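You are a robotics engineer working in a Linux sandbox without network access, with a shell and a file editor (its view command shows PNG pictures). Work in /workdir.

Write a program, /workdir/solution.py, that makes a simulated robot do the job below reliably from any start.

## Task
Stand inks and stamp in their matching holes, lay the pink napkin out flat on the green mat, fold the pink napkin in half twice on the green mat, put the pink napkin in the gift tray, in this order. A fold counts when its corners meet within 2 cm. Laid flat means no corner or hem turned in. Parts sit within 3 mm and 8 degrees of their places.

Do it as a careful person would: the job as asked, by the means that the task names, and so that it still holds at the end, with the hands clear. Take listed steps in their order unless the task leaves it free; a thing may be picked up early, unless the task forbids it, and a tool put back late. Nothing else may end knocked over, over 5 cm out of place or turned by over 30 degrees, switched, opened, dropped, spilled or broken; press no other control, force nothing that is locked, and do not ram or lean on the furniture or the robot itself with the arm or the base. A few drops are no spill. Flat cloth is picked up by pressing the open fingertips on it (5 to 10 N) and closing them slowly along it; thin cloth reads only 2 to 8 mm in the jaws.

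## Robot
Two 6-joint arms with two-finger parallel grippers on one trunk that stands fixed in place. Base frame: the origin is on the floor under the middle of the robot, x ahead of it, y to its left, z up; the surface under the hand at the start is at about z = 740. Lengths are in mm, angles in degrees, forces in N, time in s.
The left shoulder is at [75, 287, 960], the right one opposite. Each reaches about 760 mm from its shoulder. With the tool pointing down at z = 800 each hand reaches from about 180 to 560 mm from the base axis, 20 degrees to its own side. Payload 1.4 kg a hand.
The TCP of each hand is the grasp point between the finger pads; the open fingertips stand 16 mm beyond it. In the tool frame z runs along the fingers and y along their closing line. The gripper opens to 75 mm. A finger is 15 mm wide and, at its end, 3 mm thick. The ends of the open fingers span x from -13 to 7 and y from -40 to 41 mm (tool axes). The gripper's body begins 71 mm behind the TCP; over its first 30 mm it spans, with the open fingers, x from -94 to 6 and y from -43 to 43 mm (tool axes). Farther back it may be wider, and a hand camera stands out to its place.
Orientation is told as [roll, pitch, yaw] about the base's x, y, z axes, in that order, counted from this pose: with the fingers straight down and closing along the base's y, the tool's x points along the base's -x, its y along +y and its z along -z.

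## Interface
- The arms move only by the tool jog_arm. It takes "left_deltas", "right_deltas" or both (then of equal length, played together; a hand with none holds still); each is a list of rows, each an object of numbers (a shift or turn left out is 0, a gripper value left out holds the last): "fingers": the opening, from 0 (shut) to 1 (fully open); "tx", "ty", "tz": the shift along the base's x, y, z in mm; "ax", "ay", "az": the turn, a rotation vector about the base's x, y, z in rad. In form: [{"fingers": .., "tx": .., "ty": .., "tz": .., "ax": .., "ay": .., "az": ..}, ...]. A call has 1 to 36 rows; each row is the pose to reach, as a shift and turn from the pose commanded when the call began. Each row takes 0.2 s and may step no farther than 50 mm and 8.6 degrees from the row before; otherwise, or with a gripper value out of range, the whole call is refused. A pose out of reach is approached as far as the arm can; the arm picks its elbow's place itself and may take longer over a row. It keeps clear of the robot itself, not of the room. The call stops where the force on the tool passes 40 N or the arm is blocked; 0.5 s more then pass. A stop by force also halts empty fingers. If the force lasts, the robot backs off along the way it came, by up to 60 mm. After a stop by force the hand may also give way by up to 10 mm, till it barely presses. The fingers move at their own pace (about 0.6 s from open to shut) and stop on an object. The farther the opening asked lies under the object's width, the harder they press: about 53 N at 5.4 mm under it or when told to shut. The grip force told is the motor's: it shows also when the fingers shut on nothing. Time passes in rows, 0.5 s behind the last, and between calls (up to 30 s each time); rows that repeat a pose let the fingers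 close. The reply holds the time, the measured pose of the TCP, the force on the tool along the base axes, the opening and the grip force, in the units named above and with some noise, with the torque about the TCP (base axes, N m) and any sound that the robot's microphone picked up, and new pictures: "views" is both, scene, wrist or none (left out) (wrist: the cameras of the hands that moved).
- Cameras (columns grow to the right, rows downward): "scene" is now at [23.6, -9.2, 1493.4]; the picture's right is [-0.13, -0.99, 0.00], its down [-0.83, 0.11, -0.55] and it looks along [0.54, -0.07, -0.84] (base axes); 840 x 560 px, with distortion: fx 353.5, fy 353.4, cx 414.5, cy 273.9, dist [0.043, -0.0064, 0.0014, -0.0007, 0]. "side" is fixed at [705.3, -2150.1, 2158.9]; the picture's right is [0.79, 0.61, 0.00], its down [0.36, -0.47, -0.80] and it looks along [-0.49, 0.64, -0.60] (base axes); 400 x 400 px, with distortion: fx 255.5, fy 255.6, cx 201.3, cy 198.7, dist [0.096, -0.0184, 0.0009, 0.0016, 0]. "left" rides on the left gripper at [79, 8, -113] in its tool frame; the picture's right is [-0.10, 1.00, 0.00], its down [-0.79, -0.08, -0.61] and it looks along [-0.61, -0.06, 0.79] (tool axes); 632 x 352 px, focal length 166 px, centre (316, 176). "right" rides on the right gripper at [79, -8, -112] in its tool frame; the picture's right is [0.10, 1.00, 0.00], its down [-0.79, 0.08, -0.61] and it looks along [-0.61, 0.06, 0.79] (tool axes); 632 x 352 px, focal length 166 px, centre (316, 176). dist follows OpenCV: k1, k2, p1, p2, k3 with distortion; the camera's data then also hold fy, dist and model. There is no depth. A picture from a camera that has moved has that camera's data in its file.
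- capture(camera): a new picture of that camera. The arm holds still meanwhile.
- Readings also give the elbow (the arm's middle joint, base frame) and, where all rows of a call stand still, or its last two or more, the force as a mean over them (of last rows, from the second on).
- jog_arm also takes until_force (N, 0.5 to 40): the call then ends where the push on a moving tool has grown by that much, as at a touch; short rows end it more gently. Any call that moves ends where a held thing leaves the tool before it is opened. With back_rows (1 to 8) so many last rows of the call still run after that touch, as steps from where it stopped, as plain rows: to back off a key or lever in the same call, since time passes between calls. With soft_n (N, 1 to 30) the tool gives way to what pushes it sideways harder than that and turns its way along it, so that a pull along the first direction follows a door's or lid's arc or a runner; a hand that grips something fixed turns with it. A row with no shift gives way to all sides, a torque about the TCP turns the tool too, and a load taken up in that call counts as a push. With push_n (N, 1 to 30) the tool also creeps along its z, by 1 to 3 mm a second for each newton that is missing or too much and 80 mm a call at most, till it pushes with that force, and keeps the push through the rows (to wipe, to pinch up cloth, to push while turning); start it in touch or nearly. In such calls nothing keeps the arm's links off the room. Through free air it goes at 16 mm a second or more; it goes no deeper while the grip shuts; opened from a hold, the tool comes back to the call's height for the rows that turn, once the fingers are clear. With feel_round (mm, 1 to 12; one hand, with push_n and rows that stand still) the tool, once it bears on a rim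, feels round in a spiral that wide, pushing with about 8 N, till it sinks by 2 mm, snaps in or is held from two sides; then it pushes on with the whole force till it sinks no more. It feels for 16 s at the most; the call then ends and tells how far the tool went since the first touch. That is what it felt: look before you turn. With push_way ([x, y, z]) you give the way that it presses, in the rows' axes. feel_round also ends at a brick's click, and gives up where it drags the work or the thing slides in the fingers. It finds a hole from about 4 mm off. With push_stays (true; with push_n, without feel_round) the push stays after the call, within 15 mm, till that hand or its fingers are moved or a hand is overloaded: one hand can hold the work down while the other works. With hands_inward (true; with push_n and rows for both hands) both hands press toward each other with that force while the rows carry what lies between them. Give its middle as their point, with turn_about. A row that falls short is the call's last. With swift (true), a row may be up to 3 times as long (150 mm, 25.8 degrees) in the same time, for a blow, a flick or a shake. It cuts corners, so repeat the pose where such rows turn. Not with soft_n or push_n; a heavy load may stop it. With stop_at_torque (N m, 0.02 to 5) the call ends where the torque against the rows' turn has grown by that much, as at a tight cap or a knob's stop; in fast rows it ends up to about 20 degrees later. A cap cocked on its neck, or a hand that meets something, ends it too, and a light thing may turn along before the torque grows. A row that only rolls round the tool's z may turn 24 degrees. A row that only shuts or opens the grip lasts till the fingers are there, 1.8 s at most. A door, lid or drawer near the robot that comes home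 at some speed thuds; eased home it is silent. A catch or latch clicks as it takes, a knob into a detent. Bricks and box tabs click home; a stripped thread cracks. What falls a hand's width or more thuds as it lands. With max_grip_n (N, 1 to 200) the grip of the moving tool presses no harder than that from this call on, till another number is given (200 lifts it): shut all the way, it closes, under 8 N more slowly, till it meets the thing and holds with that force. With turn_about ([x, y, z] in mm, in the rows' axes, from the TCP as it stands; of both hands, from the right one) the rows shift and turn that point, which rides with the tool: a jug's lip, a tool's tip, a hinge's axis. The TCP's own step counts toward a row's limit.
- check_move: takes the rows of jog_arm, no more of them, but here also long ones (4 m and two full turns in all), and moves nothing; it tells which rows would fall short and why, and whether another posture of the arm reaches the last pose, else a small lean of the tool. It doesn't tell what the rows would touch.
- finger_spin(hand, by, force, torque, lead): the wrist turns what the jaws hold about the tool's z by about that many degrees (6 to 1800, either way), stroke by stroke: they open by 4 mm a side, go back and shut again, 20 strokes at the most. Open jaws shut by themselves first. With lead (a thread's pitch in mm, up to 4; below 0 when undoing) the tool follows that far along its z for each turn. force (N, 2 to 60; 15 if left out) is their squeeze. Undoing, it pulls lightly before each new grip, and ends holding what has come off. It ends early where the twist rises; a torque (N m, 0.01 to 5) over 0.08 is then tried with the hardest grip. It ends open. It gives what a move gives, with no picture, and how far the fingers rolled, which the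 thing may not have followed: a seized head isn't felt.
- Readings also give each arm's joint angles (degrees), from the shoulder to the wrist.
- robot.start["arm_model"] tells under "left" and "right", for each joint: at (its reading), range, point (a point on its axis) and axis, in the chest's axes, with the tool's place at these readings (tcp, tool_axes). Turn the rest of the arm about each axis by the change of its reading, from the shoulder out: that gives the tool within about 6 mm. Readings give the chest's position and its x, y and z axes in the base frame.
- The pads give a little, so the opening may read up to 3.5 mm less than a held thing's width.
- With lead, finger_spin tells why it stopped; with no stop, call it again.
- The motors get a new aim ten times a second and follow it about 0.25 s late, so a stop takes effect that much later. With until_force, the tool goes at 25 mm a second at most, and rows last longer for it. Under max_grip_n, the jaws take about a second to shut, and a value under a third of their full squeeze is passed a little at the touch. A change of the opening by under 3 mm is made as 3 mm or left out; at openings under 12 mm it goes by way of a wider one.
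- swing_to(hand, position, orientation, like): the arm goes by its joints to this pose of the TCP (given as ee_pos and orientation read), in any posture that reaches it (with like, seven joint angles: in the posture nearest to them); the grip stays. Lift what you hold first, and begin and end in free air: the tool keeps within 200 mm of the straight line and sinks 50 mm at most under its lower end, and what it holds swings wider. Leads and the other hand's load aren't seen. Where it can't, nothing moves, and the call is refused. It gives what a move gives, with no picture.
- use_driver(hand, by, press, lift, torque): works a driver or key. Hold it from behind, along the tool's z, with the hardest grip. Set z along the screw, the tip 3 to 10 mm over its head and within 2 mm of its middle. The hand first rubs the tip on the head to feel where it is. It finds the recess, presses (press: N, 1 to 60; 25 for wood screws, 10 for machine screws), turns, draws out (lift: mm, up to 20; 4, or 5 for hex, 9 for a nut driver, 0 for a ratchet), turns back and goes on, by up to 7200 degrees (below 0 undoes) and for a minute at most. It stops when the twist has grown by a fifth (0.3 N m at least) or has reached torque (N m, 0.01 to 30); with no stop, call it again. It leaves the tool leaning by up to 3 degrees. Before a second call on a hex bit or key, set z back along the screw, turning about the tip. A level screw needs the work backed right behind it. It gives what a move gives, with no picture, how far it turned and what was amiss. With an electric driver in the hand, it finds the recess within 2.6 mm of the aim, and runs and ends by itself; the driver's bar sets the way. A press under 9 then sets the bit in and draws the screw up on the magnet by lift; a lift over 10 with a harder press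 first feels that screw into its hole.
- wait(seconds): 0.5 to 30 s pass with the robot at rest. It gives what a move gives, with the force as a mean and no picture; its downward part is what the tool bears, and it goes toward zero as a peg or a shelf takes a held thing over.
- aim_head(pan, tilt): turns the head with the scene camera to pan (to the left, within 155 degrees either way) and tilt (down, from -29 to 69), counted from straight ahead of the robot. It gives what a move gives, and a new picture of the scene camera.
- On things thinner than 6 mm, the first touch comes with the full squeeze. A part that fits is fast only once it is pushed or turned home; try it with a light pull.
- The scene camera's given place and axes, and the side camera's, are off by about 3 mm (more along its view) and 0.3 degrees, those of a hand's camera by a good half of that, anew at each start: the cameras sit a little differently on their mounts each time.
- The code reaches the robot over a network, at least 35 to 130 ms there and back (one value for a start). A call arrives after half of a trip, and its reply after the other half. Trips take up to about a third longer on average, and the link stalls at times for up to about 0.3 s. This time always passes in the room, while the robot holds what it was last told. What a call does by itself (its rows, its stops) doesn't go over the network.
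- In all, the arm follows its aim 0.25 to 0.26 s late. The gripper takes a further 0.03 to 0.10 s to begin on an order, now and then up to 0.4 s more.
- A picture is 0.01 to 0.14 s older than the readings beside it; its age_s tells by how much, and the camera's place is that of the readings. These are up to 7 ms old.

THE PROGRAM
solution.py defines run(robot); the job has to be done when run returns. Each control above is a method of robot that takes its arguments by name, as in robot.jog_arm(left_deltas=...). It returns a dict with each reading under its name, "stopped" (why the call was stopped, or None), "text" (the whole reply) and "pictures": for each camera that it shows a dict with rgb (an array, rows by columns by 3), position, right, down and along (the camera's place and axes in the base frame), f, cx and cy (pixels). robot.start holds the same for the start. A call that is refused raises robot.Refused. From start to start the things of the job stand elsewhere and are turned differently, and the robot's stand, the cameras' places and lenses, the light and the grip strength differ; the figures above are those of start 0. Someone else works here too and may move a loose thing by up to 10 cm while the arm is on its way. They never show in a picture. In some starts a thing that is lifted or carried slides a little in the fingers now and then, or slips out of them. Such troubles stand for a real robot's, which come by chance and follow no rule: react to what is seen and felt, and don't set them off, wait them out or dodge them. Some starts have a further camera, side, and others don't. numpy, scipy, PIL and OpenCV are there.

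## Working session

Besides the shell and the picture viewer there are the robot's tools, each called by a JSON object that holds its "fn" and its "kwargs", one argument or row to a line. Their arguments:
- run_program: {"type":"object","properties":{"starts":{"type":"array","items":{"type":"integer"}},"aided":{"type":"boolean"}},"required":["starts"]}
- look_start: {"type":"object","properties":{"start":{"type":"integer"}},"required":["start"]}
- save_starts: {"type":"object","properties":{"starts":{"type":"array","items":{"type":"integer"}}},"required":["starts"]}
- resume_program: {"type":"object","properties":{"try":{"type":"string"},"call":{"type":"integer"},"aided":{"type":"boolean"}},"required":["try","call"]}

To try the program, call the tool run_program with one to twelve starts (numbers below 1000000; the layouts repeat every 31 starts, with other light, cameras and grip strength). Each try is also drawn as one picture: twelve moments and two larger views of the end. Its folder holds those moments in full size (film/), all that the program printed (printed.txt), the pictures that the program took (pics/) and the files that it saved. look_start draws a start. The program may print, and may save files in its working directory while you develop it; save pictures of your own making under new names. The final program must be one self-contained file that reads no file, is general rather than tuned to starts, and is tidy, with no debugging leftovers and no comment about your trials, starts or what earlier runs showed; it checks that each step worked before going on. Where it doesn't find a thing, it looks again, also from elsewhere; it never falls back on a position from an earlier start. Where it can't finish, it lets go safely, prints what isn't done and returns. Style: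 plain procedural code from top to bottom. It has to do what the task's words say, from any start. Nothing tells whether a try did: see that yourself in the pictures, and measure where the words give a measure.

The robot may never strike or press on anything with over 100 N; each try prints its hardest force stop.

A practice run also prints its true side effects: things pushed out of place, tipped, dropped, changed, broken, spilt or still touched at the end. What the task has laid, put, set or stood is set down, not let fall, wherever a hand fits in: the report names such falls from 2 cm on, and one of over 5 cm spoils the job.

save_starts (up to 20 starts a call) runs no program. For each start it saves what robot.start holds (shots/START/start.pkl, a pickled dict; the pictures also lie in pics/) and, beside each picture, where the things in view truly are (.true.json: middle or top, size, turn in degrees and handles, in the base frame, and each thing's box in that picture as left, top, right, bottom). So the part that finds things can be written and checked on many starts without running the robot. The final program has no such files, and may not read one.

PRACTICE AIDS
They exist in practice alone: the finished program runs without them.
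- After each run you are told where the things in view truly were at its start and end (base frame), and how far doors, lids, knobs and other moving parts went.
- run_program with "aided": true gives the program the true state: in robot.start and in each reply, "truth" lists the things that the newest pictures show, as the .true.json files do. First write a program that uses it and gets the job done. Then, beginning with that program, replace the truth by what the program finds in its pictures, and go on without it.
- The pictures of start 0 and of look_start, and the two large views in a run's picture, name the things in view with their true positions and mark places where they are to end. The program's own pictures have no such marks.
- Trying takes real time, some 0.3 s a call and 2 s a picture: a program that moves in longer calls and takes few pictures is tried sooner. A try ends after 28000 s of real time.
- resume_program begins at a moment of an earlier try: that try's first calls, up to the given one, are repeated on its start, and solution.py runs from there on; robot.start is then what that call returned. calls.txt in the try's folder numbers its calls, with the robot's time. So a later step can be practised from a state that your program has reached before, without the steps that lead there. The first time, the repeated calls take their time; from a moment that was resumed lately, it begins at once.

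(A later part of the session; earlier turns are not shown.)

```bash
cd /workdir; cat dev/p3_parts.py; cat dev/harness.py dev/explib.py
```

```text
# ---------------------------------------------------------------- keeping clear of things

WALL_FROM_MAT = 545.0
TRUNK_X = 165.0
TRUNK_Z = 842.0
CAMERA = np.array([79.0, 0.0, -112.0])


def hand_points(opening):
    """Points on the fingers, the gripper's body and the camera, in the tool's axes."""
    points = [(7 - share * (20 + 0.8 * (TIP - z)), way * (opening / 2 + outer * thick), z)
              for z, thick in ((16, 3), (6, 7), (-4, 11), (-14, 15), (-26, 21), (-40, 30), (-55, 38))
              for share in (0, 0.33, 0.67, 1) for way in (-1, 1) for outer in (0, 1)]
    return np.vstack([points, grid([-94, -70, -45, -20, 6], [-43, -20, 0, 20, 43], [-71]),
                      grid([62, 85, 108], [-26, 0, 26], [-95, -140])])


def off_tray(S, points):
    """How far points are from the tray, seen from above."""
    return np.linalg.norm(np.maximum(np.abs(to_frame(S['tray'], points)) - TRAY_HALF, 0), axis=-1)


def within_floor(S, points):
    """How far points are inside the walls round the tray's free floor, seen from above."""
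    return (FLOOR_HALF - np.abs(to_frame(S['tray'], points) - FLOOR_MIDDLE)).min(-1)


def room(S, side, pose, points, spared=None):
    """How far these points of the hand, and the arm, keep from the table, wall, trunk, tray and standing things."""
    p, R = pose
    body, points = points[:, 2] < -60, points @ R.T + p
    pan, shoulder, elbow, wrist = joints_for(S, side, p, R)[:4]
    link = rot([0, 0, pan]) @ rot([0, shoulder + elbow + wrist, 0])
    motors = p + R @ [-44, 0, -166] + np.array([[105, 0, 0], [0, 0, 74], [0, 0, -50]]) @ link.T
    gaps = [points[body, 2].min() - MAT_Z,
            S['mat'][1] + WALL_FROM_MAT - max(points[:, 1].max(), motors[:, 1].max() + 45),
            np.maximum(points[:, 0] - TRUNK_X, points[:, 2] - TRUNK_Z).min(),
            (np.linalg.norm(points[:, :2] - arm_base(side), axis=1) - np.interp(points[:, 2], (920, 960), (62, 90))).min(),
            np.max([off_tray(S, points), within_floor(S, points), points[:, 2] - RIM_Z + 6], 0).min()]
    posts = [(*foot[:2], 13, foot[2] + 40) for colour, foot in S['feet'].items() if colour != spared]
    posts += [(*foot[:2], 11.5, foot[2] + 58) for colour, foot in S['feet'].items() if colour != spared]
    for x, y, radius, top in posts + S['heap']:
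        gaps.append(np.maximum(np.hypot(points[:, 0] - x, points[:, 1] - y) - radius, points[:, 2] - top).min())
    return min(gaps)


def strain(S, side, pose, points):
    """The cost of a pose that is near the joints' limits or near other things."""
    spare = margin(S, side, *pose)
    if spare < 2:
        return np.inf
    gap = room(S, side, pose, points)
    return 0.6 * max(10 - spare, 0) + max(9 - gap, 0) + 20 * max(2 - gap, 0)


def best_grasp(S, side, colour, foot, leans, grips, picking):
    """The cheapest (cost, yaw, lean, grip) for holding a part that stands at foot.  For picking it has to be in sight."""
    bearing = heading(foot[:2] - arm_base(side))
    best = (np.inf, None, None, None)
    for height, size in grips:
        points = hand_points(size + (20 if picking else 8))
        for turn, lean in grid(np.arange(-90, 91, 10), leans):
            cost = abs(turn) / 12 + abs(lean - 12) / 5 + (height - 28) / 2 + 4 * S['setbacks'][colour] * S['dice'].random()
            if cost < best[0]:
                R = tool(bearing + turn, lean)
                low, high = tips_at(foot + UP * height, R), tips_at(foot + UP * (height + 70), R)
                spare = min(margin(S, side, *low), margin(S, side, *high))
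                if spare > 3:
                    gap = min(room(S, side, low, points, colour), room(S, side, high, points, colour))
                    cost += 0.6 * max(14 - spare, 0) + 0.8 * max(10 - gap, 0) + 5 * max(3 - gap, 0)
                    for p in (low[0], high[0])[:2 * picking]:
                        sight = np.linspace(CAMERA, R.T @ (foot - p), 20)[:-2]
                        cost += 1.5 * np.clip(8 - room(S, side, (p, R), sight, colour), 0, 12)
                    best = min(best, (cost, bearing + turn, lean, (height, size)), key=lambda entry: entry[0])
    return best


def round_the_base(side, start, goal):
    """Poses from start to goal on a way that keeps off the arm's own base."""
    way = []
    for share in np.linspace(0, 1, 2 + int(np.linalg.norm(goal[0] - start[0]) / 80))[1:]:
        p, R = between(start, goal, share)
        outward = p[:2] - arm_base(side)
        least = min(300, np.linalg.norm(start[0][:2] - arm_base(side)) + 500 * share,
                    np.linalg.norm(goal[0][:2] - arm_base(side)) + 500 * (1 - share))
        way.append((at(arm_base(side) + unit(outward) * max(np.linalg.norm(outward), least), p[2]), R))
    return way


def travel(S, side, goal, clear=870.0, **options):
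    """Takes an empty hand up, across and down to a pose, its fingertips at least this high on the way."""
    start = S['aim'][side]
    first, last = [(at(p, max(p[2], clear - TIP * R[2, 2])), R) for p, R in (start, goal)]
    way = [first] if start[0][2] < first[0][2] - 5 else []
    if first[0][2] > last[0][2] + 120:
        first = at(0.3 * start[0] + 0.7 * goal[0], last[0][2] + 70), between(start, goal, 0.7)[1]
        way.append(first)
    return move(S, {side: way + round_the_base(side, first, last) + [goal]}, step=42, **options)


def withdraw(S, sides=tuple(SIDES)):
    """Lifts the hands straight up and parks them."""
    paths = {}
    for side in sides:
        p, R = S['aim'][side]
        if np.linalg.norm(p - parked(side)[0]) > 10:
            paths[side] = [(at(p, max(p[2], 880)), R), parked(side)]
    if paths and not move(S, paths, step=44, hold=1):
        park(S, sides)


# ---------------------------------------------------------------- standing the inks and the stamp in their holes

def hole_place(S, colour):
    return from_frame(S['tray'], HOLES[colour], FLOOR_Z)


def look_for_tray(S):
    """Finds the tray, turning the head if need be, and gives the picture."""
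    withdraw(S)
    for pan in (None, 20, -20, 0):
        if pan is not None:
            S['robot'].aim_head(pan=pan, tilt=56)
        pic = head_picture(S)
        tray = find_tray(pic, S['mat'][:2] + [-200, 40], S['mat'][:2] + [250, 500])
        if tray is not None:
            S['tray'] = tray
            S['feet'] = {colour: hole_place(S, colour) for colour in S['placed']}
            return pic
    raise Trouble('the gift tray is not in view')


def note_parts(S, pic):
    """Notes where the picture shows those parts standing whose places are not known."""
    middle = S['mat'][:2]
    for colour in PARTS:
        if colour not in S['feet']:
            found = [foot for score, foot in standing_parts(pic, colour, middle + [-240, -620], middle + [330, 300])
                     if score > 0.15 and off_tray(S, foot) > 10
                     and sum(np.linalg.norm(foot - wrong) < 15 for wrong in S['not found at'][colour]) < 3]
            if found:
                S['feet'][colour] = found[0]


def survey(S):
    """Looks for the tray, the parts and the napkin's heap with the head camera."""
    before = S.get('tray')
    pic = look_for_tray(S)
    keep(S, pic, 'survey')  #DEV
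    if before is None or np.linalg.norm(S['tray'][:2] - before[:2]) > 35:
        S['tray home'] = S['tray']
    near, believed = grid(np.arange(-3, 4), np.arange(-3, 4), [0]), S['placed']
    S['placed'] = [colour for colour, shape in PARTS.items()
                   if part_scores(pic, likeness(pic, colour), shape, hole_place(S, colour) + near, np.tile(UP, (len(near), 1))).max()
                   > (0.22 if colour in believed else 0.36)]
    S['feet'] = {colour: hole_place(S, colour) for colour in S['placed']}
    note_parts(S, pic)
    cells = from_frame(S['mat'], grid(np.arange(-220, 380, 30), np.arange(-560, 300, 30)), TABLE_Z + 15)
    pink = sample(cv2.blur(likeness(pic, 'pink'), (7, 7)), project(pic, cells)) > 0.6
    S['heap'] = [(x, y, 22, 795) for x, y, _ in cells[pink]]


def search(S):
    """Looks over the table with the hands' cameras till a part that is not in its hole shows."""
    for side, ahead, aside in (('right', -60, -330), ('right', 60, -300), ('right', 0, -80), ('left', 0, 120), ('left', 0, 330)):
        spot = at(np.maximum(S['mat'][:2] + [ahead, aside], [350, -520]), 900)
        found = reaching(S, side, spot, None, 0)
        if found and travel(S, side, tips_at(spot, tool(*found)), hold=2):
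            note_parts(S, hand_picture(S, side))
        withdraw(S)
        if len(S['feet']) > len(S['placed']):
            return


def sight_part(S, side, colour, foot, reach):
    """Where the hand's camera sees the part standing, near a place, or None."""
    pic = hand_picture(S, side)
    keep(S, pic, colour)  #DEV
    found = standing_parts(pic, colour, foot - reach, foot + reach, foot[2])
    say('sight', colour, [(round(float(a), 2), b - foot) for a, b in found[:2]])  #DEV
    if not found or found[0][0] < 0.25:
        return None
    return fit_part(pic, PARTS[colour], found[0][1], UP, np.eye(6)[:2])[0]


def take_part(S, side, colour, yaw, lean, hold):
    """Grips a standing part.  Gives its foot and axis in the tool's axes, or None if it is not in the hand."""
    foot, R, (height, size) = S['feet'][colour], tool(yaw, lean), hold
    if not travel(S, side, tips_at(foot + UP * 85, R), hold=1, fingers={side: size + 20}):
        return None
    seen = sight_part(S, side, colour, foot, 40)
    if seen is None or np.linalg.norm(seen - foot) > 20:
        S['not found at'][colour].append(foot)
        return None
    move(S, {side: tips_at(seen + UP * 66, R)}, step=20, hold=1)
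    settle(S, [side], 3, 2)
    if not move(S, {side: tips_at(seen + UP * height, R)}, step=15, hold=1):
        return None
    settle(S, [side], 2, 3)
    seen = sight_part(S, side, colour, seen, 20)
    if seen is None:
        return None
    move(S, {side: tips_at(seen + UP * height, R)}, hold=1)
    settle(S, [side], 1.5, 3)
    grip(S, {side: [size + 10, size + 3, 0, 0, 0]}, rows=5)
    say('gripped', width(S, side), miss(S, side))  #DEV
    if not size - 7 < width(S, side) < size + 7:
        grip(S, {side: size + 20})
        return None
    pic = hand_picture(S, side)
    keep(S, pic, 'held')  #DEV
    exact = place_by_mat(pic, S['mat'], False) if off_rim(S['mat'], seen) < 0 else None
    p, R = hand(S, side)
    if exact:
        back = camera_axes(pic) @ camera_axes(exact).T
        p, R = exact['position'] + back.T @ (p - pic['position']), back.T @ R
    seen = at(p + TIP * R[:, 2], MAT_Z if exact else foot[2])
    seen = fit_part(exact or pic, PARTS[colour], seen, UP, np.eye(6)[:2])[0]
    say('held', exact is not None, 'err', truth_error(S, colour, seen), R.T @ (seen - p - TIP * R[:, 2]))  #DEV
    return {'foot': R.T @ (seen - p), 'axis': R.T @ UP, 'width': width(S, side), 'lean': lean, 'from': (seen, yaw)}


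def holding(held, foot, yaw):
    """The hand's pose that has the held part upright with its foot at a point."""
    R = tool(yaw, held['lean'])
    R = rot(np.cross(R @ held['axis'], UP)) @ R
    return foot - R @ held['foot'], R


def still_held(S, side, held):
    return width(S, side) > held['width'] - 8


def carry_part(S, side, colour, held, foot, yaw):
    """Carries the held part to a point, as low as the things on the way allow.  False if it did not get there."""
    start, goal = S['aim'][side], holding(held, foot, yaw)
    ring = np.c_[circle((0, 0), PARTS[colour]['radius'], 8), np.zeros(8)]
    points = np.vstack([hand_points(held['width']), held['foot'] + ring @ start[1]])
    low = (start[0] + start[1] @ held['foot'])[2]
    for z in (758, 785, 820):
        way = [(start[0] + UP * (max(z, foot[2], low) - low), start[1])]
        way += round_the_base(side, way[0], (goal[0] + UP * max(z - foot[2], 0), goal[1]))
        poses = [between(a, b, share) for a, b in zip(way, way[1:]) for share in np.linspace(0.1, 1, 10)]
        if all(room(S, side, pose, points, colour) > 12 for pose in poses[:-1]):
            break
    say('carry at', z)  #DEV
    return (move(S, {side: way[0]}, step=18) and move(S, {side: way[1:] + [goal]}, step=28, hold=1)
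            and still_held(S, side, held))


def let_go(S, side, opening):
    """Opens the fingers a little and lifts them off what they held."""
    grip(S, {side: opening}, rows=4)
    p, R = hand(S, side)
    S['aim'][side] = p, R
    move(S, {side: (p + UP * 50, R)}, step=14)


def set_down(S, side, colour, held, foot, yaw):
    """Stands the held part at a point or, if the way there is barred, where it was taken from."""
    for foot, yaw in ((foot, yaw), held['from'], held['from']):
        if not still_held(S, side, held) or carry_part(S, side, colour, held, foot + UP * 12, yaw):
            break
    if still_held(S, side, held):
        p, R = S['aim'][side]
        move(S, {side: (p - UP * ((p + R @ held['foot'] - foot)[2] + 5), R)}, step=6, hold=2)
        say('set down', miss(S, side))  #DEV
    let_go(S, side, held['width'] + 22)


def hand_over(S, colour, lean, hold):
    """Stands the part on a free spot of the mat where the left hand can take it with this lean."""
    spots = from_frame(S['mat'], grid(np.arange(-150, 100, 25), np.arange(-175, 176, 25)), MAT_Z)
    others = [foot[:2] for foot in S['feet'].values()] + [post[:2] for post in S['heap']]
    free = np.minimum(off_tray(S, spots), np.linalg.norm(spots[:, None, :2] - others, axis=2).min(1))
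    far = np.max([np.linalg.norm(spots[:, :2] - arm_base(side), axis=1) for side in SIDES], 0)
    options = []
    for spot in spots[np.argsort(np.maximum(far, 420) + 4 * np.maximum(90 - free, 0) + np.maximum(310 - spots[:, 0], 0))[:6]]:
        options.append((best_grasp(S, 'left', colour, spot, [lean], [hold], True)[0] + 0.5 * len(options), spot))
    spot = min(options, key=lambda option: option[0])[1]
    options = [(*best_grasp(S, side, colour, S['feet'][colour], np.arange(-18, 62, 6), PARTS[colour]['grips'], True), side)
               for side in SIDES]
    cost, yaw, lean, hold, side = min(options, key=lambda option: option[0])
    say('hand over', side, colour, spot, cost, yaw, lean, hold)  #DEV
    held = cost < np.inf and take_part(S, side, colour, yaw, lean, hold)
    if held:
        yaw = best_grasp(S, side, colour, spot, [lean], [hold], False)[1]
        set_down(S, side, colour, held, spot, heading(spot[:2] - arm_base(side)) if yaw is None else yaw)
    return bool(held)


def sight_hole(S, colour):
    """The hole's mouth as the left hand's camera sees it, or None."""
    pic = hand_picture(S, 'left')
    keep(S, pic, 'hole')  #DEV
    seen = place_by_tray(pic, S['tray'], S['placed'])
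    if seen is None:
        return None
    mouth = from_frame(S['tray'], HOLES[colour], STRIP_Z)
    return pic['position'] + camera_axes(pic) @ camera_axes(seen).T @ (mouth - seen['position'])


def insert_part(S, colour, held, yaw):
    """Dips the tilted part's near edge into the hole, draws it against the wall, rights it and pushes it home."""
    radius = PARTS[colour]['radius']
    ahead, left = at(toward(yaw), 0), at(toward(yaw + 90), 0)

    def tilted(mouth, off, z, tilt):
        p, R = holding(held, mouth, yaw)
        edge, turn = mouth - radius * ahead, rot(-np.radians(tilt) * left)
        return edge + turn @ (p - edge) + off * ahead + z * UP, turn @ R

    def foot():
        p, R = hand(S, 'left')
        return p + R @ held['foot']

    for _ in range(3):
        mouth = sight_hole(S, colour)
        if mouth is None:
            return False
        move(S, {'left': tilted(mouth, 5, 8, 12)}, step=10, turn=4, hold=1)
        settle(S, ['left'], 2, 2)
        mouth = sight_hole(S, colour)
        if mouth is None:
            return False
        move(S, {'left': tilted(mouth, 5, 4, 12)}, hold=1)
        settle(S, ['left'], 1.5, 3)
        fr = np.r_[mouth[:2], np.radians(yaw)]  #DEV
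        say('above', to_frame(fr, foot()), (foot() - mouth)[2].round(1), 'true', truth_hole(colour))  #DEV
        for row in ((3, -3, 12), (-4, -9, 12), (-4, -14, 8), (-3, -19, 4), (-2, -23, 1), (-1, -27, 0)):
            move(S, {'left': tilted(mouth, *row)}, step=4, turn=0.8, hold=1)
            say(row, to_frame(fr, foot()), (foot() - mouth)[2].round(1), S['reply']['left_force'])  #DEV
        if foot()[2] < mouth[2] - 13:
            let_go(S, 'left', held['width'] + 10)
            return True
        move(S, {'left': holding(held, mouth + UP * 15, yaw)}, step=8, hold=1)
    return False


def stand_part(S, colour):
    """Takes a part one step on: over to the left hand, or into its hole.  False after a setback."""
    hole, foot = hole_place(S, colour), S['feet'][colour]
    cost, yaw, lean, hold = best_grasp(S, 'left', colour, hole, np.arange(-6, 58, 4), PARTS[colour]['grips'], False)
    say('==', colour, hole, cost, yaw, lean, hold, foot)  #DEV
    if cost == np.inf:
        return False
    cost, pick_yaw = best_grasp(S, 'left', colour, foot, [lean], [hold], True)[:2]
    if cost > 30 + 4 * S['setbacks'][colour] or off_rim(S['mat'], foot) > -20:
        return hand_over(S, colour, lean, hold)
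    held = take_part(S, 'left', colour, pick_yaw, lean, hold)
    if held is None:
        return False
    if carry_part(S, 'left', colour, held, at(hole, STRIP_Z + 20), yaw) and insert_part(S, colour, held, yaw):
        S['placed'].append(colour)
        return True
    set_down(S, 'left', colour, held, *held['from'])
    return False


def stand_parts(S):
    """Stands each part in its hole, the hole farthest from the left arm first."""
    S.update({'placed': [], 'setbacks': dict.fromkeys(PARTS, 0), 'not found at': {colour: [] for colour in PARTS}})
    for _ in range(45):
        survey(S)
        if len(S['placed']) == len(PARTS):
            S['heap'] = []
            return
        if len(S['feet']) == len(S['placed']):
            search(S)
        todo = [colour for colour in S['feet'] if colour not in S['placed'] and S['setbacks'][colour] < 8]
        if not todo:
            break
        colour = max(todo, key=lambda name: np.linalg.norm(hole_place(S, name)[:2] - arm_base('left')) - 200 * (S['setbacks'][name] // 3))
        if not stand_part(S, colour):
            S['setbacks'][colour] += 1
            say('SETBACK', colour)  #DEV
    raise Trouble('not in their holes: ' + ', '.join(colour for colour in PARTS if colour not in S['placed']))

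# ---- development harness
import pickle, base64, zlib, time
np.set_printoptions(precision=1, suppress=True, linewidth=200)
DEV = {'calls': 0, 'truth': {}, 'n': 0, 'T0': time.time()}
class Wrap:
    def __init__(self, robot):
        self.r = robot; self.start = robot.start; self.Refused = robot.Refused; self.note(robot.start)
    def note(self, rep):
        for t in rep.get('truth', []) or []:
            DEV['truth'][t['name'] + ('_top' if 'top' in t else '')] = t
        if 't' in rep: DEV['t'] = rep['t']
    def __getattr__(self, name):
        def call(**k):
            if time.time() - DEV['T0'] > DEV.get('limit', 2700): DEV['limit'] = 1e9; raise TimeoutError('dev limit')
            DEV['calls'] += 1
            rep = getattr(self.r, name)(**k); self.note(rep)
            odd = [l for l in rep['text'].split('\n') if not l.startswith(('t:', 'left_', 'right_', 'chest', 'head pan', 'left joints allow', 'right joints allow', 'taken', 'hardest', 'stops so far', 'stopped'))]
            if odd: print('NOTE', DEV['calls'], odd)
            return rep
        return call
def nap():
    t = DEV['truth'].get('pink napkin'); return np.array(t['own_corners']) if t else np.zeros((4, 3))
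def say(*a):
    print('[%d %.0fs r%.0f]' % (DEV['calls'], DEV.get('t', 0), time.time() - DEV['T0']), *a)
def naplog(tag):
    t = DEV['truth'].get('pink napkin')
    if t: say(tag, 'open', t['lies_open'], 'top', t['top_z'], np.array(t['own_corners']).astype(int).tolist(), {k: v for k, v in t.items() if k not in ('name', 'centre', 'corners', 'top_z', 'own_corners', 'lies_open', 'box')} or '')
def keep(S, pic, tag=''):
    DEV['n'] += 1
    pickle.dump((pic, dict(DEV['truth']), {s: hand(S, s) for s in SIDES}, {s: width(S, s) for s in SIDES}, S.get('mat')), open('p%03d_%s_%s.pkl' % (DEV['calls'], pic.get('side', 'head'), tag), 'wb'))
    return pic
def checkpoint(S, tag):
    d = {k: v for k, v in S.items() if k not in ('robot', 'reply')}
    pickle.dump((d, DEV['calls'], DEV['truth']), open('ck_%s.pkl' % tag, 'wb')); say('checkpoint', tag)
def restore(robot):
    d, DEV['calls'], DEV['truth'] = pickle.loads(zlib.decompress(base64.b64decode(RESUME)))
    robot = Wrap(robot)
    S = dict(d, robot=robot, reply=robot.start)
    if 't' not in robot.start:
        S['reply'] = robot.wait(seconds=0.5)
    return S
RESUME = None
def leads(S): return {s: np.degrees(S['command'][s] - joints_read(S, s)).round(1).tolist() for s in SIDES}
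NAMES = dict(blue='blue ink bottle', red='red ink bottle', yellow='yellow ink bottle', green='green ink bottle', brown='snowflake stamp')
def truth_error(S, colour, foot):
    T = DEV['truth']
    if NAMES[colour] not in T: return None
    return foot[:2] - T[NAMES[colour]]['centre'][:2] - S['mat'][:2] + T['green mat_top']['top'][:2], T[NAMES[colour]]['tilt']
def truth_hole(colour):
    T = DEV['truth']
    if NAMES[colour] not in T: return None
    t, b = T['gift tray'], T[NAMES[colour]]
    return b['centre'][:2] - from_frame(np.r_[t['centre'][:2], np.radians(t['yaw'])], HOLES[colour], 0)[:2], b['foot_top_z'][0], b['tilt']
def corners(S): return nap()[:,:2]+S['mat'][:2]-DEV['truth'].get('green mat_top',{'top':S['mat']})['top'][:2]

import traceback
def flat_errors(S):
    C=nap()[:,:2];return np.array([np.linalg.norm(C[k]-C[k-1]) for k in range(4)]+[np.linalg.norm(C[0]-C[2]),np.linalg.norm(C[1]-C[3])]).astype(int)
def gaps():
    C=nap();return np.array([np.linalg.norm(C[a]-C[b]) for a,b in ((0,1),(2,3),(1,2),(3,0),(0,2),(1,3))]).astype(int)
def shown(S,tag):
    S['tag']=tag;line=look_at_napkin(S);C=four_corners(line)
    say('RESULT',tag,gaps(),np.linalg.norm(C-np.roll(C,1,0),axis=1).astype(int),np.array(cv2.minAreaRect(np.float32(line))[1]).astype(int),int(area(line)**.5),S.get('F'));return line
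def judged(S,line):
    C=four_corners(line);fr=S.get('last',np.zeros(3))
    say('JUDGE',S['tag'],gaps(),'rect',np.array(sorted(cv2.minAreaRect(np.float32(line))[1])).astype(int),'area',int(area(line)**.5),'sides',np.linalg.norm(C-np.roll(C,1,0),axis=1).astype(int),to_frame(fr,corners(S)).T.round().astype(int).tolist(),(nap()[:,2]-742).astype(int))
```

```bash
cd /workdir; cat dev/p2_see.py; cat dev/p6_tray.py; cat dev/build.py dev/bv.sh dev/log.sh dev/g.sh; ls runs | tail -30
```

```text
# ---------------------------------------------------------------- finding the inks, the stamp and the tray

# Hue (degrees), its spread and the saturation of each colour, with the table taken as white.
COLOURS = {'blue': (-133, 25, 0.45), 'red': (-3, 13, 0.45), 'yellow': (46, 9, 0.55), 'green': (126, 27, 0.28),
           'brown': (28, 10, 0.42), 'pink': (-32, 24, 0.13)}
# The parts' shapes as (radius, height) from the foot up: sides and ends of the coloured outline, arcs that show as
# edges (1: the far half, -1: the near half), heights of solid colour and of the label, and (height, width) to grip at.
INK = {'radius': 13, 'sides': [(13, 5), (13, 31), (13, 34), (13, 37), (10, 50), (10, 53), (10, 56)],
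       'ends': [(10, 58, 1), (13, 1.5, -1)], 'arcs': [(13, 9.4, -1), (13, 28.2, -1), (10, 58, -1)],
       'solid': (33, 42, 50), 'label': (15, 22), 'grips': ((28, 26), (44, 20))}
STAMP = {'radius': 15, 'sides': [(15, 6), (15, 11), (15, 16), (15, 21), (7.7, 33), (12, 47), (12, 50)],
         'ends': [(11, 53, 1), (15, 3, -1)], 'arcs': [(15, 22, -1)],
         'solid': (10, 20, 32), 'label': (), 'grips': ((32, 23), (40, 23))}
PARTS = {'blue': INK, 'red': INK, 'yellow': INK, 'green': INK, 'brown': STAMP}
# The tray in its own frame: outer half size, the holes with their rings' outer radii, and the free floor.
TRAY_HALF = np.array([105.0, 140.0])
HOLES = {'blue': (-80.3, -106.3), 'red': (-41.2, -106.3), 'yellow': (-2.0, -106.3), 'green': (37.1, -106.3),
         'brown': (78.3, -106.3)}
RINGS = {'blue': 18.7, 'red': 18.7, 'yellow': 18.7, 'green': 18.7, 'brown': 20.7}
FLOOR_MIDDLE = np.array([0.0, 31.0])
FLOOR_HALF = np.array([101.0, 105.0])
STRIP_Z = 763.0
FLOOR_Z = 745.0
RIM_Z = 768.0


def likeness(pic, *colours):
    """For each pixel, from 0 to 1, how much it has one of these colours."""
    hue, saturation, value = cv2.split(cv2.cvtColor(np.float32(smooth(pic, 0.7) / pic['white']), cv2.COLOR_RGB2HSV))
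    return np.max([np.exp(-(wrap(hue - middle) / spread) ** 4) * np.minimum(saturation * value / (value + 0.05) / full, 1)
                   for middle, spread, full in map(COLOURS.get, colours)], 0)


def edge_pixels(pic, sides, arcs, feet, axes, step):
    """Pixels just inside and just outside of a part's edges, for each of these feet and axes."""
    view = feet + 30 * axes - pic['position']
    aside = unit(np.cross(axes, view))
    upward = unit(np.cross(view, aside))
    ahead = np.cross(aside, axes)
    ahead *= np.sign((ahead * upward).sum(1))[:, None]
    marks = [(way * r, 0, h, way, 0) for r, h in sides for way in (-1, 1)]
    marks += [(r * np.cos(a), way * r * np.sin(a), h, np.cos(a), way * np.sin(a))
              for r, h, way in arcs for a in np.radians([30, 50, 70, 90, 110, 130, 150])]
    marks = np.array(marks)
    points = feet[:, None] + marks[:, :3] @ np.stack([aside, ahead, axes], 1)
    outward = step * np.linalg.norm(view, axis=1)[:, None, None] / pic['f'] * (marks[:, 3:] @ np.stack([aside, upward], 1))
    return project(pic, points - outward), project(pic, points + outward)


def part_scores(pic, image, shape, feet, axes):
    """How well a part, with its foot and axis at each of these places, fits the image of its colour."""
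    inside, outside = edge_pixels(pic, shape['sides'], shape['ends'], feet, axes, 1.4)
    solid = sample(image, project(pic, feet[:, None] + axes[:, None] * np.array(shape['solid'])[:, None]))
    score = (sample(image, inside) - sample(image, outside)).mean(1) * solid.mean(1)
    facing = unit(np.cross(np.cross(axes, pic['position'] - feet), axes))
    for h in shape['label']:
        score *= 1 - 0.3 * sample(image, project(pic, feet + h * axes + shape['radius'] * facing))
    return score * in_picture(pic, project(pic, feet + 30 * axes))


def fit_part(pic, shape, foot, axis, free):
    """Sets a part's foot and axis exactly on the edges in the picture; free: rows of (shift, change of the axis)."""
    image = np.log(smooth(pic, 0.6) + 25)
    for size, reach in ((1.0, 6), (0.5, 2), (0.25, 2)):
        steps = size * grid(*[range(-reach, reach + 1)] * len(free)) @ np.array(free, float)
        feet, axes = foot + steps[:, :3], unit(axis + steps[:, 3:])
        inside, outside = edge_pixels(pic, shape['sides'], shape['ends'] + shape['arcs'], feet, axes, 0.8)
        scores = np.sqrt(np.linalg.norm(sample(image, inside) - sample(image, outside), axis=-1) + 0.02).mean(1)
        foot, axis = feet[scores.argmax()], axes[scores.argmax()]
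    return foot, axis, scores.max()


def best_places(scores, places, apart, count):
    """The best scores, with their places, that lie some way apart."""
    found, scores = [], scores.copy()
    while len(found) < count and len(scores) and scores.max() > 0.08:
        found.append((scores.max(), places[scores.argmax()]))
        scores[np.linalg.norm(places[:, :2] - found[-1][1][:2], axis=1) < apart] = 0
    return found


def standing_parts(pic, colour, low, high, z=TABLE_Z + 1):
    """Scores and foot points of the likeliest places, within a box, where this part stands."""
    image, shape = likeness(pic, colour), PARTS[colour]
    feet = grid(np.arange(low[0], high[0], 2.5), np.arange(low[1], high[1], 2.5), [z])
    feet = feet[sample(image, project(pic, feet + UP * shape['solid'][1])) > 0.4]
    found = []
    for _, foot in best_places(part_scores(pic, image, shape, feet, np.tile(UP, (len(feet), 1))), feet, 20, 4):
        near = foot + grid(np.arange(-3, 3.1, 0.4), np.arange(-3, 3.1, 0.4), [0])
        scores = part_scores(pic, image, shape, near, np.tile(UP, (len(near), 1)))
        found.append((scores.max(), near[scores > 0.97 * scores.max()].mean(0)))
    return sorted(found, key=lambda entry: -entry[0])


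def circle(middle, radius, count):
    turns = np.linspace(0, 2 * np.pi, count, endpoint=False)
    return np.asarray(middle, float) + radius * np.c_[np.cos(turns), np.sin(turns)]


def tray_scores(pic, images, frames):
    """How well the tray fits the picture in each of these frames: rings on a white strip, and a brown floor."""
    def seen(image, points, z):
        c, s = np.cos(frames[:, 2:]), np.sin(frames[:, 2:])
        x, y = frames[:, :1] + c * points[:, 0] - s * points[:, 1], frames[:, 1:2] + s * points[:, 0] + c * points[:, 1]
        return sample(image, project(pic, np.stack([x, y, np.full_like(x, z)], -1))).mean(1)

    rings = np.mean([seen(images[colour], circle(hole, RINGS[colour] - 2.3, 12), STRIP_Z) for colour, hole in HOLES.items()], 0)
    strip = seen(images['any'], grid(np.linspace(-90, 90, 9), [-131, -81]), STRIP_Z)
    floor = seen(images['brown'], grid([-85, 0, 85], [-50, 30, 120]), STRIP_Z - 10)
    return rings * (1 - strip) * (0.5 + 0.5 * floor)


def find_tray(pic, low, high):
    """The tray's frame, with its middle looked for within a box, or None."""
    images = {colour: likeness(pic, colour) for colour in HOLES}
    images['any'] = np.max(list(images.values()), 0)
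    middles = grid(np.arange(low[0] - 130, high[0] + 130, 5), np.arange(low[1] - 130, high[1] + 130, 5), [STRIP_Z])
    frames = []
    for colour in ('blue', 'red', 'yellow'):
        near = middles[sample(cv2.dilate(images[colour], square(9)), project(pic, middles)) > 0.3]
        ring = np.c_[circle((0, 0), 16, 12), np.zeros(12)]
        for _, middle in best_places(sample(images[colour], project(pic, near[:, None] + ring)).mean(1), near, 8, 8):
            frames += [np.r_[from_frame(np.r_[middle[:2], turn], -np.array(HOLES[colour]), 0)[:2], turn]
                       for turn in np.radians(np.arange(0, 360, 3))]
    if not frames:
        return None
    frames = np.array(frames)
    for size in (3, 1.5, 0.7):
        best = frames[tray_scores(pic, images, frames).argmax()]
        strip = from_frame(best, [0, -106], 0)[:2]
        frames = np.array([np.r_[from_frame(np.r_[strip + size * v[:2], best[2] + size * v[2] / 120], [0, 106], 0)[:2],
                                 best[2] + size * v[2] / 120] for v in grid(*[range(-2, 3)] * 3)])
    scores = tray_scores(pic, images, frames)
    return frames[scores.argmax()] if scores.max() > 0.25 else None


def place_by_tray(pic, tray, filled):
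    """The picture with its camera placed by those parts of the rings that the filled holes leave in view, or None."""
    light = (smooth(pic, 0.6) / pic['white']).min(2)
    to_white = np.array([way for way in circle((0, 0), 1, 48) if abs(way[1]) > 0.35] * len(HOLES))
    count = len(to_white) // len(HOLES)
    marks = np.repeat(list(HOLES.values()), count, 0) + np.repeat(list(RINGS.values()), count)[:, None] * to_white
    sight = (to_frame(tray, pic['position']) - marks) / (pic['position'][2] - STRIP_Z)
    in_view = np.ones(len(marks), bool)
    for colour, height in itertools.product(filled, range(8, 41, 8)):
        in_view &= np.linalg.norm(marks + height * sight - HOLES[colour], axis=1) > 16.5
    marks, to_white, seen = marks[in_view], to_white[in_view], pic
    for reach in (6, 3, 1.5):
        offsets = np.arange(-reach - 1, reach + 1.01, 0.25)
        scans = project(seen, from_frame(tray, marks[:, None] + to_white[:, None] * offsets[:, None], STRIP_Z))
        profiles = sample(light, scans)
        rise = profiles[:, 8:] - profiles[:, :-8]
        weights = np.maximum(rise - 0.7 * rise.max(1, keepdims=True), 0) + 1e-9
        found = (weights[..., None] * scans[:, 4:-4]).sum(1) / weights.sum(1)[:, None]
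        good = in_picture(pic, scans).all(1) & (rise.max(1) > 0.2 * profiles.max(1)) & (profiles.max(1) > 0.2)
        if good.sum() < 20:
            return None

        def errors(v):
            off = to_frame(tray, on_plane(nudged(pic, v), found[good], STRIP_Z)) - marks[good]
            return np.r_[softened((off * to_white[good]).sum(1) - v[6], 0.15 * reach), v / [8, 8, 3, 0.7, 0.7, 2, 0.3] * 0.5]

        fit = least_squares(errors, np.zeros(7))
        seen = nudged(pic, fit.x)
    return seen if np.sum(np.abs(fit.fun[:-7]) < 0.3) > max(20, 0.6 * good.sum()) else None


# ---------------------------------------------------------------- moving the tray, and putting the napkin in it

# Where the tray can be held: (u, v) on a wall and the wall's way in degrees.
WALL_GRIPS = ([(u, v, way) for u in (-103, 103) for v in (-45, -15, 20, 60, 105) for way in (-90, 90)]
              + [(u, 138, way) for u in (-60, 0, 60) for way in (0, 180)])
WALL_OPENING = 20.0
# The way of the fingertips in towing the packet in, as (distance from the middle of the tray's floor, height).
TOW = ((180, 50), (100, 52), (20, 36), (-50, 20), (-106, 16))


def with_tray(S, frame):
    """The scene as it would be with the tray in another frame."""
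    scene = dict(S, tray=frame)
    scene['feet'] = {colour: hole_place(scene, colour) for colour in S['placed']}
    return scene


def on_wall(frame, hold, height):
    """The left hand's pose with its fingertips astride the tray's wall, at a height over the rim."""
    u, v, way, lean = hold
    return tips_at(from_frame(frame, [u, v], RIM_Z + height), tool(np.degrees(frame[2]) + way, lean))


def way_between(start, goal, count):
    return np.linspace(start, np.r_[goal[:2], start[2] + wrap(goal[2] - start[2], 2 * np.pi)], count)


def wall_grip(S, goal, packet=None):
    """The best (cost, hold) for carrying the tray to a frame, with the fingers clear of a packet that lies in it."""
    points = hand_points(WALL_OPENING)
    points, best = points[points[:, 2] < -20], (np.inf, None)
    scenes = [with_tray(S, frame) for frame in way_between(S['tray'], goal, 3)]
    for u, v, way in WALL_GRIPS:
        bias = np.hypot(u, v + 30) / 6 - 17 + abs(v + 30) / 15
        if packet is not None:
            bias += 3 * max(22 - np.linalg.norm(packet - from_frame(S['tray'], [u, v], 0)[:2], axis=1).min(), 0)
        for lean in sorted(range(-15, 42, 4), key=lambda lean: abs(lean - 5)):
            cost = bias + abs(lean - 5) / 5
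            for scene in scenes:
                if cost < best[0]:
                    cost += max(strain(scene, 'left', on_wall(scene['tray'], (u, v, way, lean), z), points) for z in (-16, 40))
            best = min(best, (cost, (u, v, way, lean)), key=lambda entry: entry[0])
    return best


def carry_tray(S, goal, packet=None):
    """Lifts the tray a little by its wall and sets it down in another frame."""
    cost, hold = wall_grip(S, goal, packet)
    say('carry tray', S['tray'] * [1, 1, 57.3], goal * [1, 1, 57.3], cost, hold)  #DEV
    frames = way_between(S['tray'], goal, 6)
    if cost > 150 or not travel(S, 'left', on_wall(frames[0], hold, 15), hold=1, fingers={'left': WALL_OPENING}):
        return
    settle(S, ['left'], 2, 3)
    move(S, {'left': on_wall(frames[0], hold, -15)}, step=10, hold=1)
    settle(S, ['left'], 2.5, 2)
    if miss(S, 'left')[2] < 6:
        grip(S, {'left': [13, 7, 0, 0]}, rows=4)
        say('wall', width(S, 'left'), miss(S, 'left'))  #DEV
        if (0.9 < width(S, 'left') < 9 and move(S, {'left': on_wall(frames[0], hold, 3)}, step=6, hold=1)
                and move(S, {'left': [on_wall(frame, hold, 3) for frame in frames[1:]]}, step=12, turn=3, hold=2)):
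            settle(S, ['left'], 3, 2)
        p, R = S['aim']['left']
        move(S, {'left': (at(p, on_wall(goal, hold, -17)[0][2]), R)}, step=6, hold=2)
    let_go(S, 'left', WALL_OPENING)


def move_tray(S, goal, within=12.0, loaded=False):
    """Brings the tray to a frame and checks that it got there.  loaded: the folded napkin lies in it."""
    for count in range(5):
        pic = look_for_tray(S)
        off = S['tray'] - goal
        say('tray off', off[:2], wrap(np.degrees(off[2])))  #DEV
        if np.linalg.norm(off[:2]) < within and abs(wrap(np.degrees(off[2]))) < within / 2:
            return True
        if count < 4:
            packet = napkin_outline(pic, S['mat'], FLOOR_Z + 10) if loaded else None
            steps = [frame for frame in way_between(S['tray'], goal, 4)[:0:-1] if wall_grip(S, frame, packet)[0] < 90]
            carry_tray(S, steps[0] if steps else goal, packet)
    return False


def tray_faults(S, frames):
    """By how many mm the tray, in each of these frames, would come too near the wall, the trunk or the table's edge."""
    rim = in_frames(frames, oblong(-TRAY_HALF[0], *TRAY_HALF))
    return np.maximum([rim[..., 1].max(1) - S['mat'][1] - WALL_FROM_MAT + 25, TRUNK_X + 25 - rim[..., 0].min(1),
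                       S['mat'][0] - 165 - frames[:, 0]], 0).sum(0)


def make_room(S):
    """Moves the tray to the left where it, or what stands in it, is in the way of the work on the mat."""
    def lack(frames):
        rim = in_frames(frames, oblong(-TRAY_HALF[0], *TRAY_HALF))[..., 1].min(1)
        holes = in_frames(frames, list(HOLES.values()))[..., 1].min(1)
        return np.maximum(max(S['mat'][1] + 160, 90) - rim, 210 - holes)

    if lack(S['tray'][None])[0] > 0:
        changes = grid([-40, 0, 40], np.arange(10, 330, 10), np.radians(np.arange(-90, 91, 10)))
        frames = S['tray'] + changes
        costs = 2 * np.maximum(lack(frames) + 25, 0) + 5 * tray_faults(S, frames) + np.abs(changes) @ [0.1, 0.1, 12]
        move_tray(S, min(frames[np.argsort(costs)[:12]], key=lambda frame: wall_grip(S, frame)[0] // 20), 20)


def closed_corner(line):
    """The frame at the packet's near left corner, where all its layers join; its x runs along the diagonal."""
    corners = four_corners(line)
    middle = corners.mean(0)
    corner = corners[((corners - middle) @ toward(115)).argmax()]
    frame = np.r_[corner, np.radians(heading(middle - corner))]
    return np.r_[from_frame(frame, [to_frame(frame, line)[:, 0].min(), 0], 0)[:2], frame[2]]


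def towing(S, frame, ahead, height):
    """The pose of the left hand with its fingertips on a frame's x axis, and closing along it."""
    point, yaw = from_frame(frame, [ahead, 0], MAT_Z + height), np.degrees(frame[2]) + 90
    return max((tips_at(point, tool(yaw, lean)) for lean in range(4, 42, 2)), key=lambda pose: min(margin(S, 'left', *pose), 8))


def nip(S, corner, inside):
    """Grips the packet's corner: one finger rests on it, and the other one comes up to that from outside."""
    openings = np.linspace(inside + 10, 0, 7)
    above = [towing(S, corner, inside - openings[0] / 2, height) for height in (50, 15)]
    if not (travel(S, 'left', above[0], hold=1, fingers={'left': openings[0]}) and move(S, {'left': above[1]}, step=15, hold=1)):
        return False
    settle(S, ['left'], 2, 3)
    a = nap()  #DEV
    poses = [pressing(S, 'left', towing(S, corner, inside - opening / 2, 2), 2.5) for opening in openings]
    move(S, {'left': poses[0]}, step=8, hold=2)
    if not move(S, {'left': poses[1:]}, hold=2, fingers={'left': openings[1:]}):
        grip(S, {'left': 0})
    say('nip', inside, corner * [1, 1, 57.3], width(S, 'left'), to_frame(corner, tips(S, 'left')), gaps().max(), (to_frame(corner, nap()) - to_frame(corner, a)).T.round().tolist())  #DEV
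    return move(S, {'left': towing(S, corner, inside - 8, 12)}, step=8, hold=1) and holds_cloth(S, 'left')


def lane(tray, slant):
    """The frame in the middle of the tray's floor whose x runs to one (slant 1) or the other (-1) of its free corners."""
    return np.r_[from_frame(tray, FLOOR_MIDDLE, 0)[:2], tray[2] + np.radians(90 + 45 * slant)]


def dock(S, corner):
    """The frame for the tray that has a free corner just before the packet's corner, and the slant of the lane from there."""
    options = []
    for swerve, slant in grid(np.arange(-40, 21, 4), [-1, 1]):
        way = corner[2] + np.radians(swerve)
        turn = way - np.radians(90 + 45 * slant)
        frame = np.r_[from_frame(np.r_[from_frame(np.r_[corner[:2], way], [-190, 0], 0)[:2], turn], -FLOOR_MIDDLE, 0)[:2], turn]
        cost = abs(swerve) / 2 + abs(wrap(np.degrees(turn - S['tray'][2]))) / 15 + tray_faults(S, frame[None])[0] / 2
        cost += strain(with_tray(S, frame), 'left', towing(S, lane(frame, slant), *TOW[-1]), hand_points(20))
        options.append((cost, frame, slant, swerve))
    say('dock', [(round(c), (f * [1, 1, 57.3]).round().tolist(), int(w), int(v)) for c, f, w, v in sorted(options, key=lambda o: o[0])[:3]])  #DEV
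    options = sorted(options, key=lambda option: option[0])[:5]
    return min(options, key=lambda option: option[0] + min(wall_grip(S, option[1])[0], 60))[1:3]


def put_in_tray(S, line):
    """Brings the tray up to the packet, and tows that by its closed corner over the wall.  True if it lies neatly inside."""
    for inside in (19, 23, 27, 27):
        look_for_tray(S)
        frame, slant = dock(S, closed_corner(line))
        if not move_tray(S, frame, 14):
            raise Trouble('the tray cannot be brought up to the napkin')
        line = look_at_napkin(S, z=CLOTH_Z + 4)
        checkpoint(S, 'staged%d' % DEV['calls'])  #DEV
        S['last'] = lane(S['tray'], slant)  #DEV
        if misfit(line, 158, 156) > 22:
            return False
        if nip(S, closed_corner(line), inside):
            move(S, {'left': [towing(S, lane(S['tray'], slant), *stage) for stage in TOW]}, step=10, turn=4, hold=2)
        release(S, ['left'], 20, 12)
        S['tag'] = 'tray'  #DEV
        line = look_at_napkin(S, z=CLOTH_Z + 4)
        judged(S, line)  #DEV
        if off_tray(S, line).min() < 1:
            return lies_in_tray(S, line)
    return False


def lies_in_tray(S, line):
    say('in tray', within_floor(S, line).min().round(), misfit(line, 160, 156))  #DEV
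    return within_floor(S, line).min() > -12 and misfit(line, 160, 156) < 30


def take_out(S):
    """Lifts a napkin that has come to lie badly off the tray, and lays it on the mat."""
    for _ in range(4):
        look_for_tray(S)
        line = look_at_napkin(S)
        if off_tray(S, line).min() > 0:
            return
        cost, *bite = bite_near(S, 'left', line, line.mean(0) + S['dice'].normal(0, 15, 2))
        frame = best_frame(S, frames_round(S, np.arange(0, 360, 30)), oblong(0, 300, 80), [('left', (0, 0), 500), ('left', (330, 0), 520)])
        if cost < np.inf and pinch(S, {'left': bite}):
            lay(S, frame, 330, {'left': (0, None, 0)})
        release(S)
import sys,base64,zlib,pickle,glob
# build.py exp.py [checkpoint.pkl]
s=''.join(open(f).read() for f in sorted(glob.glob('/workdir/dev/p[0-9]_*.py')))
if sys.argv[1]=='final':
    s=''.join(l for l in s.splitlines(True) if '#DEV' not in l)
else:
    s+=open('/workdir/dev/harness.py').read()+open('/workdir/dev/explib.py').read()
    if len(sys.argv)>2:
        b=open(sys.argv[2],'rb').read()
        s+='RESUME = %r\n'%base64.b64encode(zlib.compress(b)).decode()
        print('resume at call',pickle.loads(b)[1])
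    if sys.argv[1]!='dev': s+=open('/workdir/dev/'+sys.argv[1]).read()
compile(s,'solution.py','exec')
open('/workdir/solution.py','w').write(s)
# bv.sh exp ck variant
python3 /workdir/dev/build.py $1 $2 && echo "VARIANT=$3" >> /workdir/solution.py
# log.sh N : printed lines of the newest run (or run N)
d=$(ls -d /workdir/runs/${1:-}*_start* | tail -1); echo $d; grep -v '^ *$' $d/printed.txt | sed 's/array//g; s/, dtype=float32//g; s/  */ /g' | cut -c1-${2:-200}
cd /workdir; d=$(ls -d runs/*_start* | tail -1); date; sh dev/log.sh "" 200| grep -v ' open '; python3 dev/pk.py /tmp/b.png 4 1.3 200,60,440,260 $(ls $d/p*_grabbed.pkl | head -4); python3 dev/tv.py /tmp/c.png 4 310 0.8 $d/p*head_after.pkl;python3 dev/st.py /tmp/b.png /tmp/c.png
031_start2
032_start2
033_start2
034_start2
035_start2
036_start2
037_start2
038_start2
039_start2
040_start2
041_start2
042_start2
043_start2
044_start2
045_start2
046_start2
047_start2
048_start2
049_start2
050_start2
051_start2
052_start2
053_start0
053_start1
053_start12
053_start17
053_start18
053_start19
053_start5
053_start8
```

```bash
cd /workdir; for s in 0 1 12; do echo == $s; grep -v '^ *$' runs/053_start$s/printed.txt | sed 's/array//g; s/, dtype=float32//g; s/  */ /g' | grep -A16 'fold again' | grep -v ' open ' | cut -c1-330 | head -24; done; echo; for r in 04[0-9] ; do true; done; grep -l 'fold again\|shift right' runs/0[345]*/printed.txt
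```

```text
== 0
[484 806s r1462] fold again [420. -48.4 -0.3] 60.52821
stopped: stopped in row 5 (right hand): the held thing left the tool; the commanded pose is now the measured one
stopped: stopped in row 13 (right hand): the arm was blocked; the commanded pose is now the measured one
[496 832s r1515] pinch [('right', ([497.9, -49.3, -0.8, 6. ]))] [([-3.7, -1.3, 27.9])] [([-3.9, 0.6])] [1.9]
[499 836s r1529] shift right [[-17.0, -5.0, 7.0, 19.0], [-8.0, -2.0, -3.0, -7.0]]
stopped: stopped in row 3 (left hand): the held thing left the tool; the commanded pose is now the measured one
stopped: stopped in row 1 (left hand): the held thing left the tool; the commanded pose is now the measured one
[512 862s r1603] pinch [('left', ([376.8, -47.7, -0.8, 3. ]))] [([ 1.3, 0.7, 14.1])] [([ 1.2, -0.3])] [1.7]
[515 865s r1616] shift left [[4.0, 4.0, -2.0, -0.0], [12.0, 13.0, 12.0, 12.0]]
[518 876s r1660] hanging [[254.0, 221.0, 133.0, 207.0], [-76.0, 85.0, 71.0, -66.0]] [31. 1. 2. 15.] [1.7, 1.7]
[524 888s r1690] JUDGE fold2 [259 174 97 9 183 249] rect [173 270] area 181 sides [308 262 123 159] [[95, 173, 100, 99], [-116, 131, 67, -107]] [1 1 1 1]
[525 888s r1691] RESULT fold2 [ 9 259 97 174 183 249] edge 176 area 0.342 rough inf
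[534 908s r1729] pinch [('right', ([ 381.2, -104.7, 33.8, 3. ]))] [([-2.7, 0.7, 17.5])] [([-6.1, 4.3])] [1.7]
--
[741 1318s r2540] fold again [420. -48.4 -0.3] 62.160213
[750 1337s r2577] pinch [('right', ([500.2, -51.6, -2. , 6. ]))] [([-6.3, -2.1, 28.1])] [([-7.5, -2.4])] [1.9]
[752 1340s r2591] shift right [[-6.0, 6.0, 28.0, -12.0], [-4.0, -3.0, -17.0, -6.0]]
[761 1359s r2648] pinch [('left', ([375.9, -47.2, -2. , 3. ]))] [([-1.7, 0.3, 13.1])] [([-0.5, -0.5])] [2.1]
[764 1362s r2655] shift left [[1.0, 1.0, 2.0, 1.0], [19.0, 11.0, 9.0, 18.0]]
[767 1372s r2688] hanging [[251.0, 165.0, 251.0, 267.0], [117.0, 76.0, -54.0, -58.0]] [ 4. 1. 25. 38.] [2.1, 1.9]
Traceback (most recent call last):
 File "solution.py", line 1986, in run
 pack_napkin(S, undone)
 ~~~~~~~~~~~^^^^^^^^^^^
== 1
[505 830s r1446] fold again [380. -43.2 -0.3] 60.31575
stopped: stopped in row 3 (right hand): the held thing left the tool; the commanded pose is now the measured one
[516 852s r1487] pinch [('right', ([459.5, -25.7, -1.5, 6. ]))] [([-5.6, -2.9, 29.2])] [([-5.6, -1.5])] [1.8]
[519 857s r1503] shift right [[10.0, 18.0, -16.0, -7.0], [-6.0, -9.0, -8.0, -3.0]]
stopped: stopped in row 3 (left hand): the held thing left the tool; the commanded pose is now the measured one
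stopped: stopped in row 2 (left hand): the held thing left the tool; the commanded pose is now the measured one
[532 877s r1560] pinch [('left', ([338.9, -22.6, -1.5, 3. ]))] [([-0.3, -1.1, 14.6])] [([-0.3, -2. ])] [1.8]
[535 880s r1569] shift left [[-1.0, -0.0, 1.0, 2.0], [10.0, 12.0, 9.0, 9.0]]
[538 890s r1601] hanging [[161.0, 217.0, 250.0, 229.0], [86.0, -67.0, -74.0, 64.0]] [14. 20. 27. 0.] [1.8, 1.8]
[544 903s r1631] JUDGE fold2 [183 240 6 53 188 234] rect [166 281] area 182 sides [302 233 160 168] [[146, 113, 109, 171], [86, -94, -99, 133]] [ 6 1 4 13]
[545 903s r1632] RESULT fold2 [ 53 183 5 239 188 234] edge 125 area 0.344 rough inf
[554 922s r1677] pinch [('right', ([350.3, -99.7, 36.7, 3. ]))] [([ 5.1, 3.8, 17.4])] [([4.9, 4.1])] [2.1]
[558 934s r1713] kite [ 365. -308.2 1.6] 313.83910379330325
== 12
[757 1352s r2666] fold again [380. -8.6 -0.3] 61.03042
stopped: stopped in row 1 (right hand): the arm was blocked; the commanded pose is now the measured one
stopped: stopped in row 14 (right hand): the arm was blocked; the commanded pose is now the measured one
Traceback (most recent call last):
 File "solution.py", line 1986, in run
 pack_napkin(S, undone)
 ~~~~~~~~~~~^^^^^^^^^^^
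 File "solution.py", line 1953, in pack_napkin
 line = fold_twice(S)
 File "solution.py", line 1748, in fold_twice
 fold_again(S, line)
 ~~~~~~~~~~^^^^^^^^^
 File "solution.py", line 1717, in fold_again
 if lean is None or not pinch(S, {side: (spots[side], yaw, lean)}, 34, force, 16):
 ~~~~~^^^^^^^^^^^^^^^^^^^^^^^^^^^^^^^^^^^^^^^^^^^^^^^^^^^^
 File "solution.py", line 1331, in pinch
 if grip(S, {side: np.where(step < 4, 0, step) for side, step in steps.items()}, rows=7):

runs/034_start2/printed.txt
runs/041_start2/printed.txt
runs/045_start2/printed.txt
runs/053_start0/printed.txt
runs/053_start1/printed.txt
runs/053_start12/printed.txt
```

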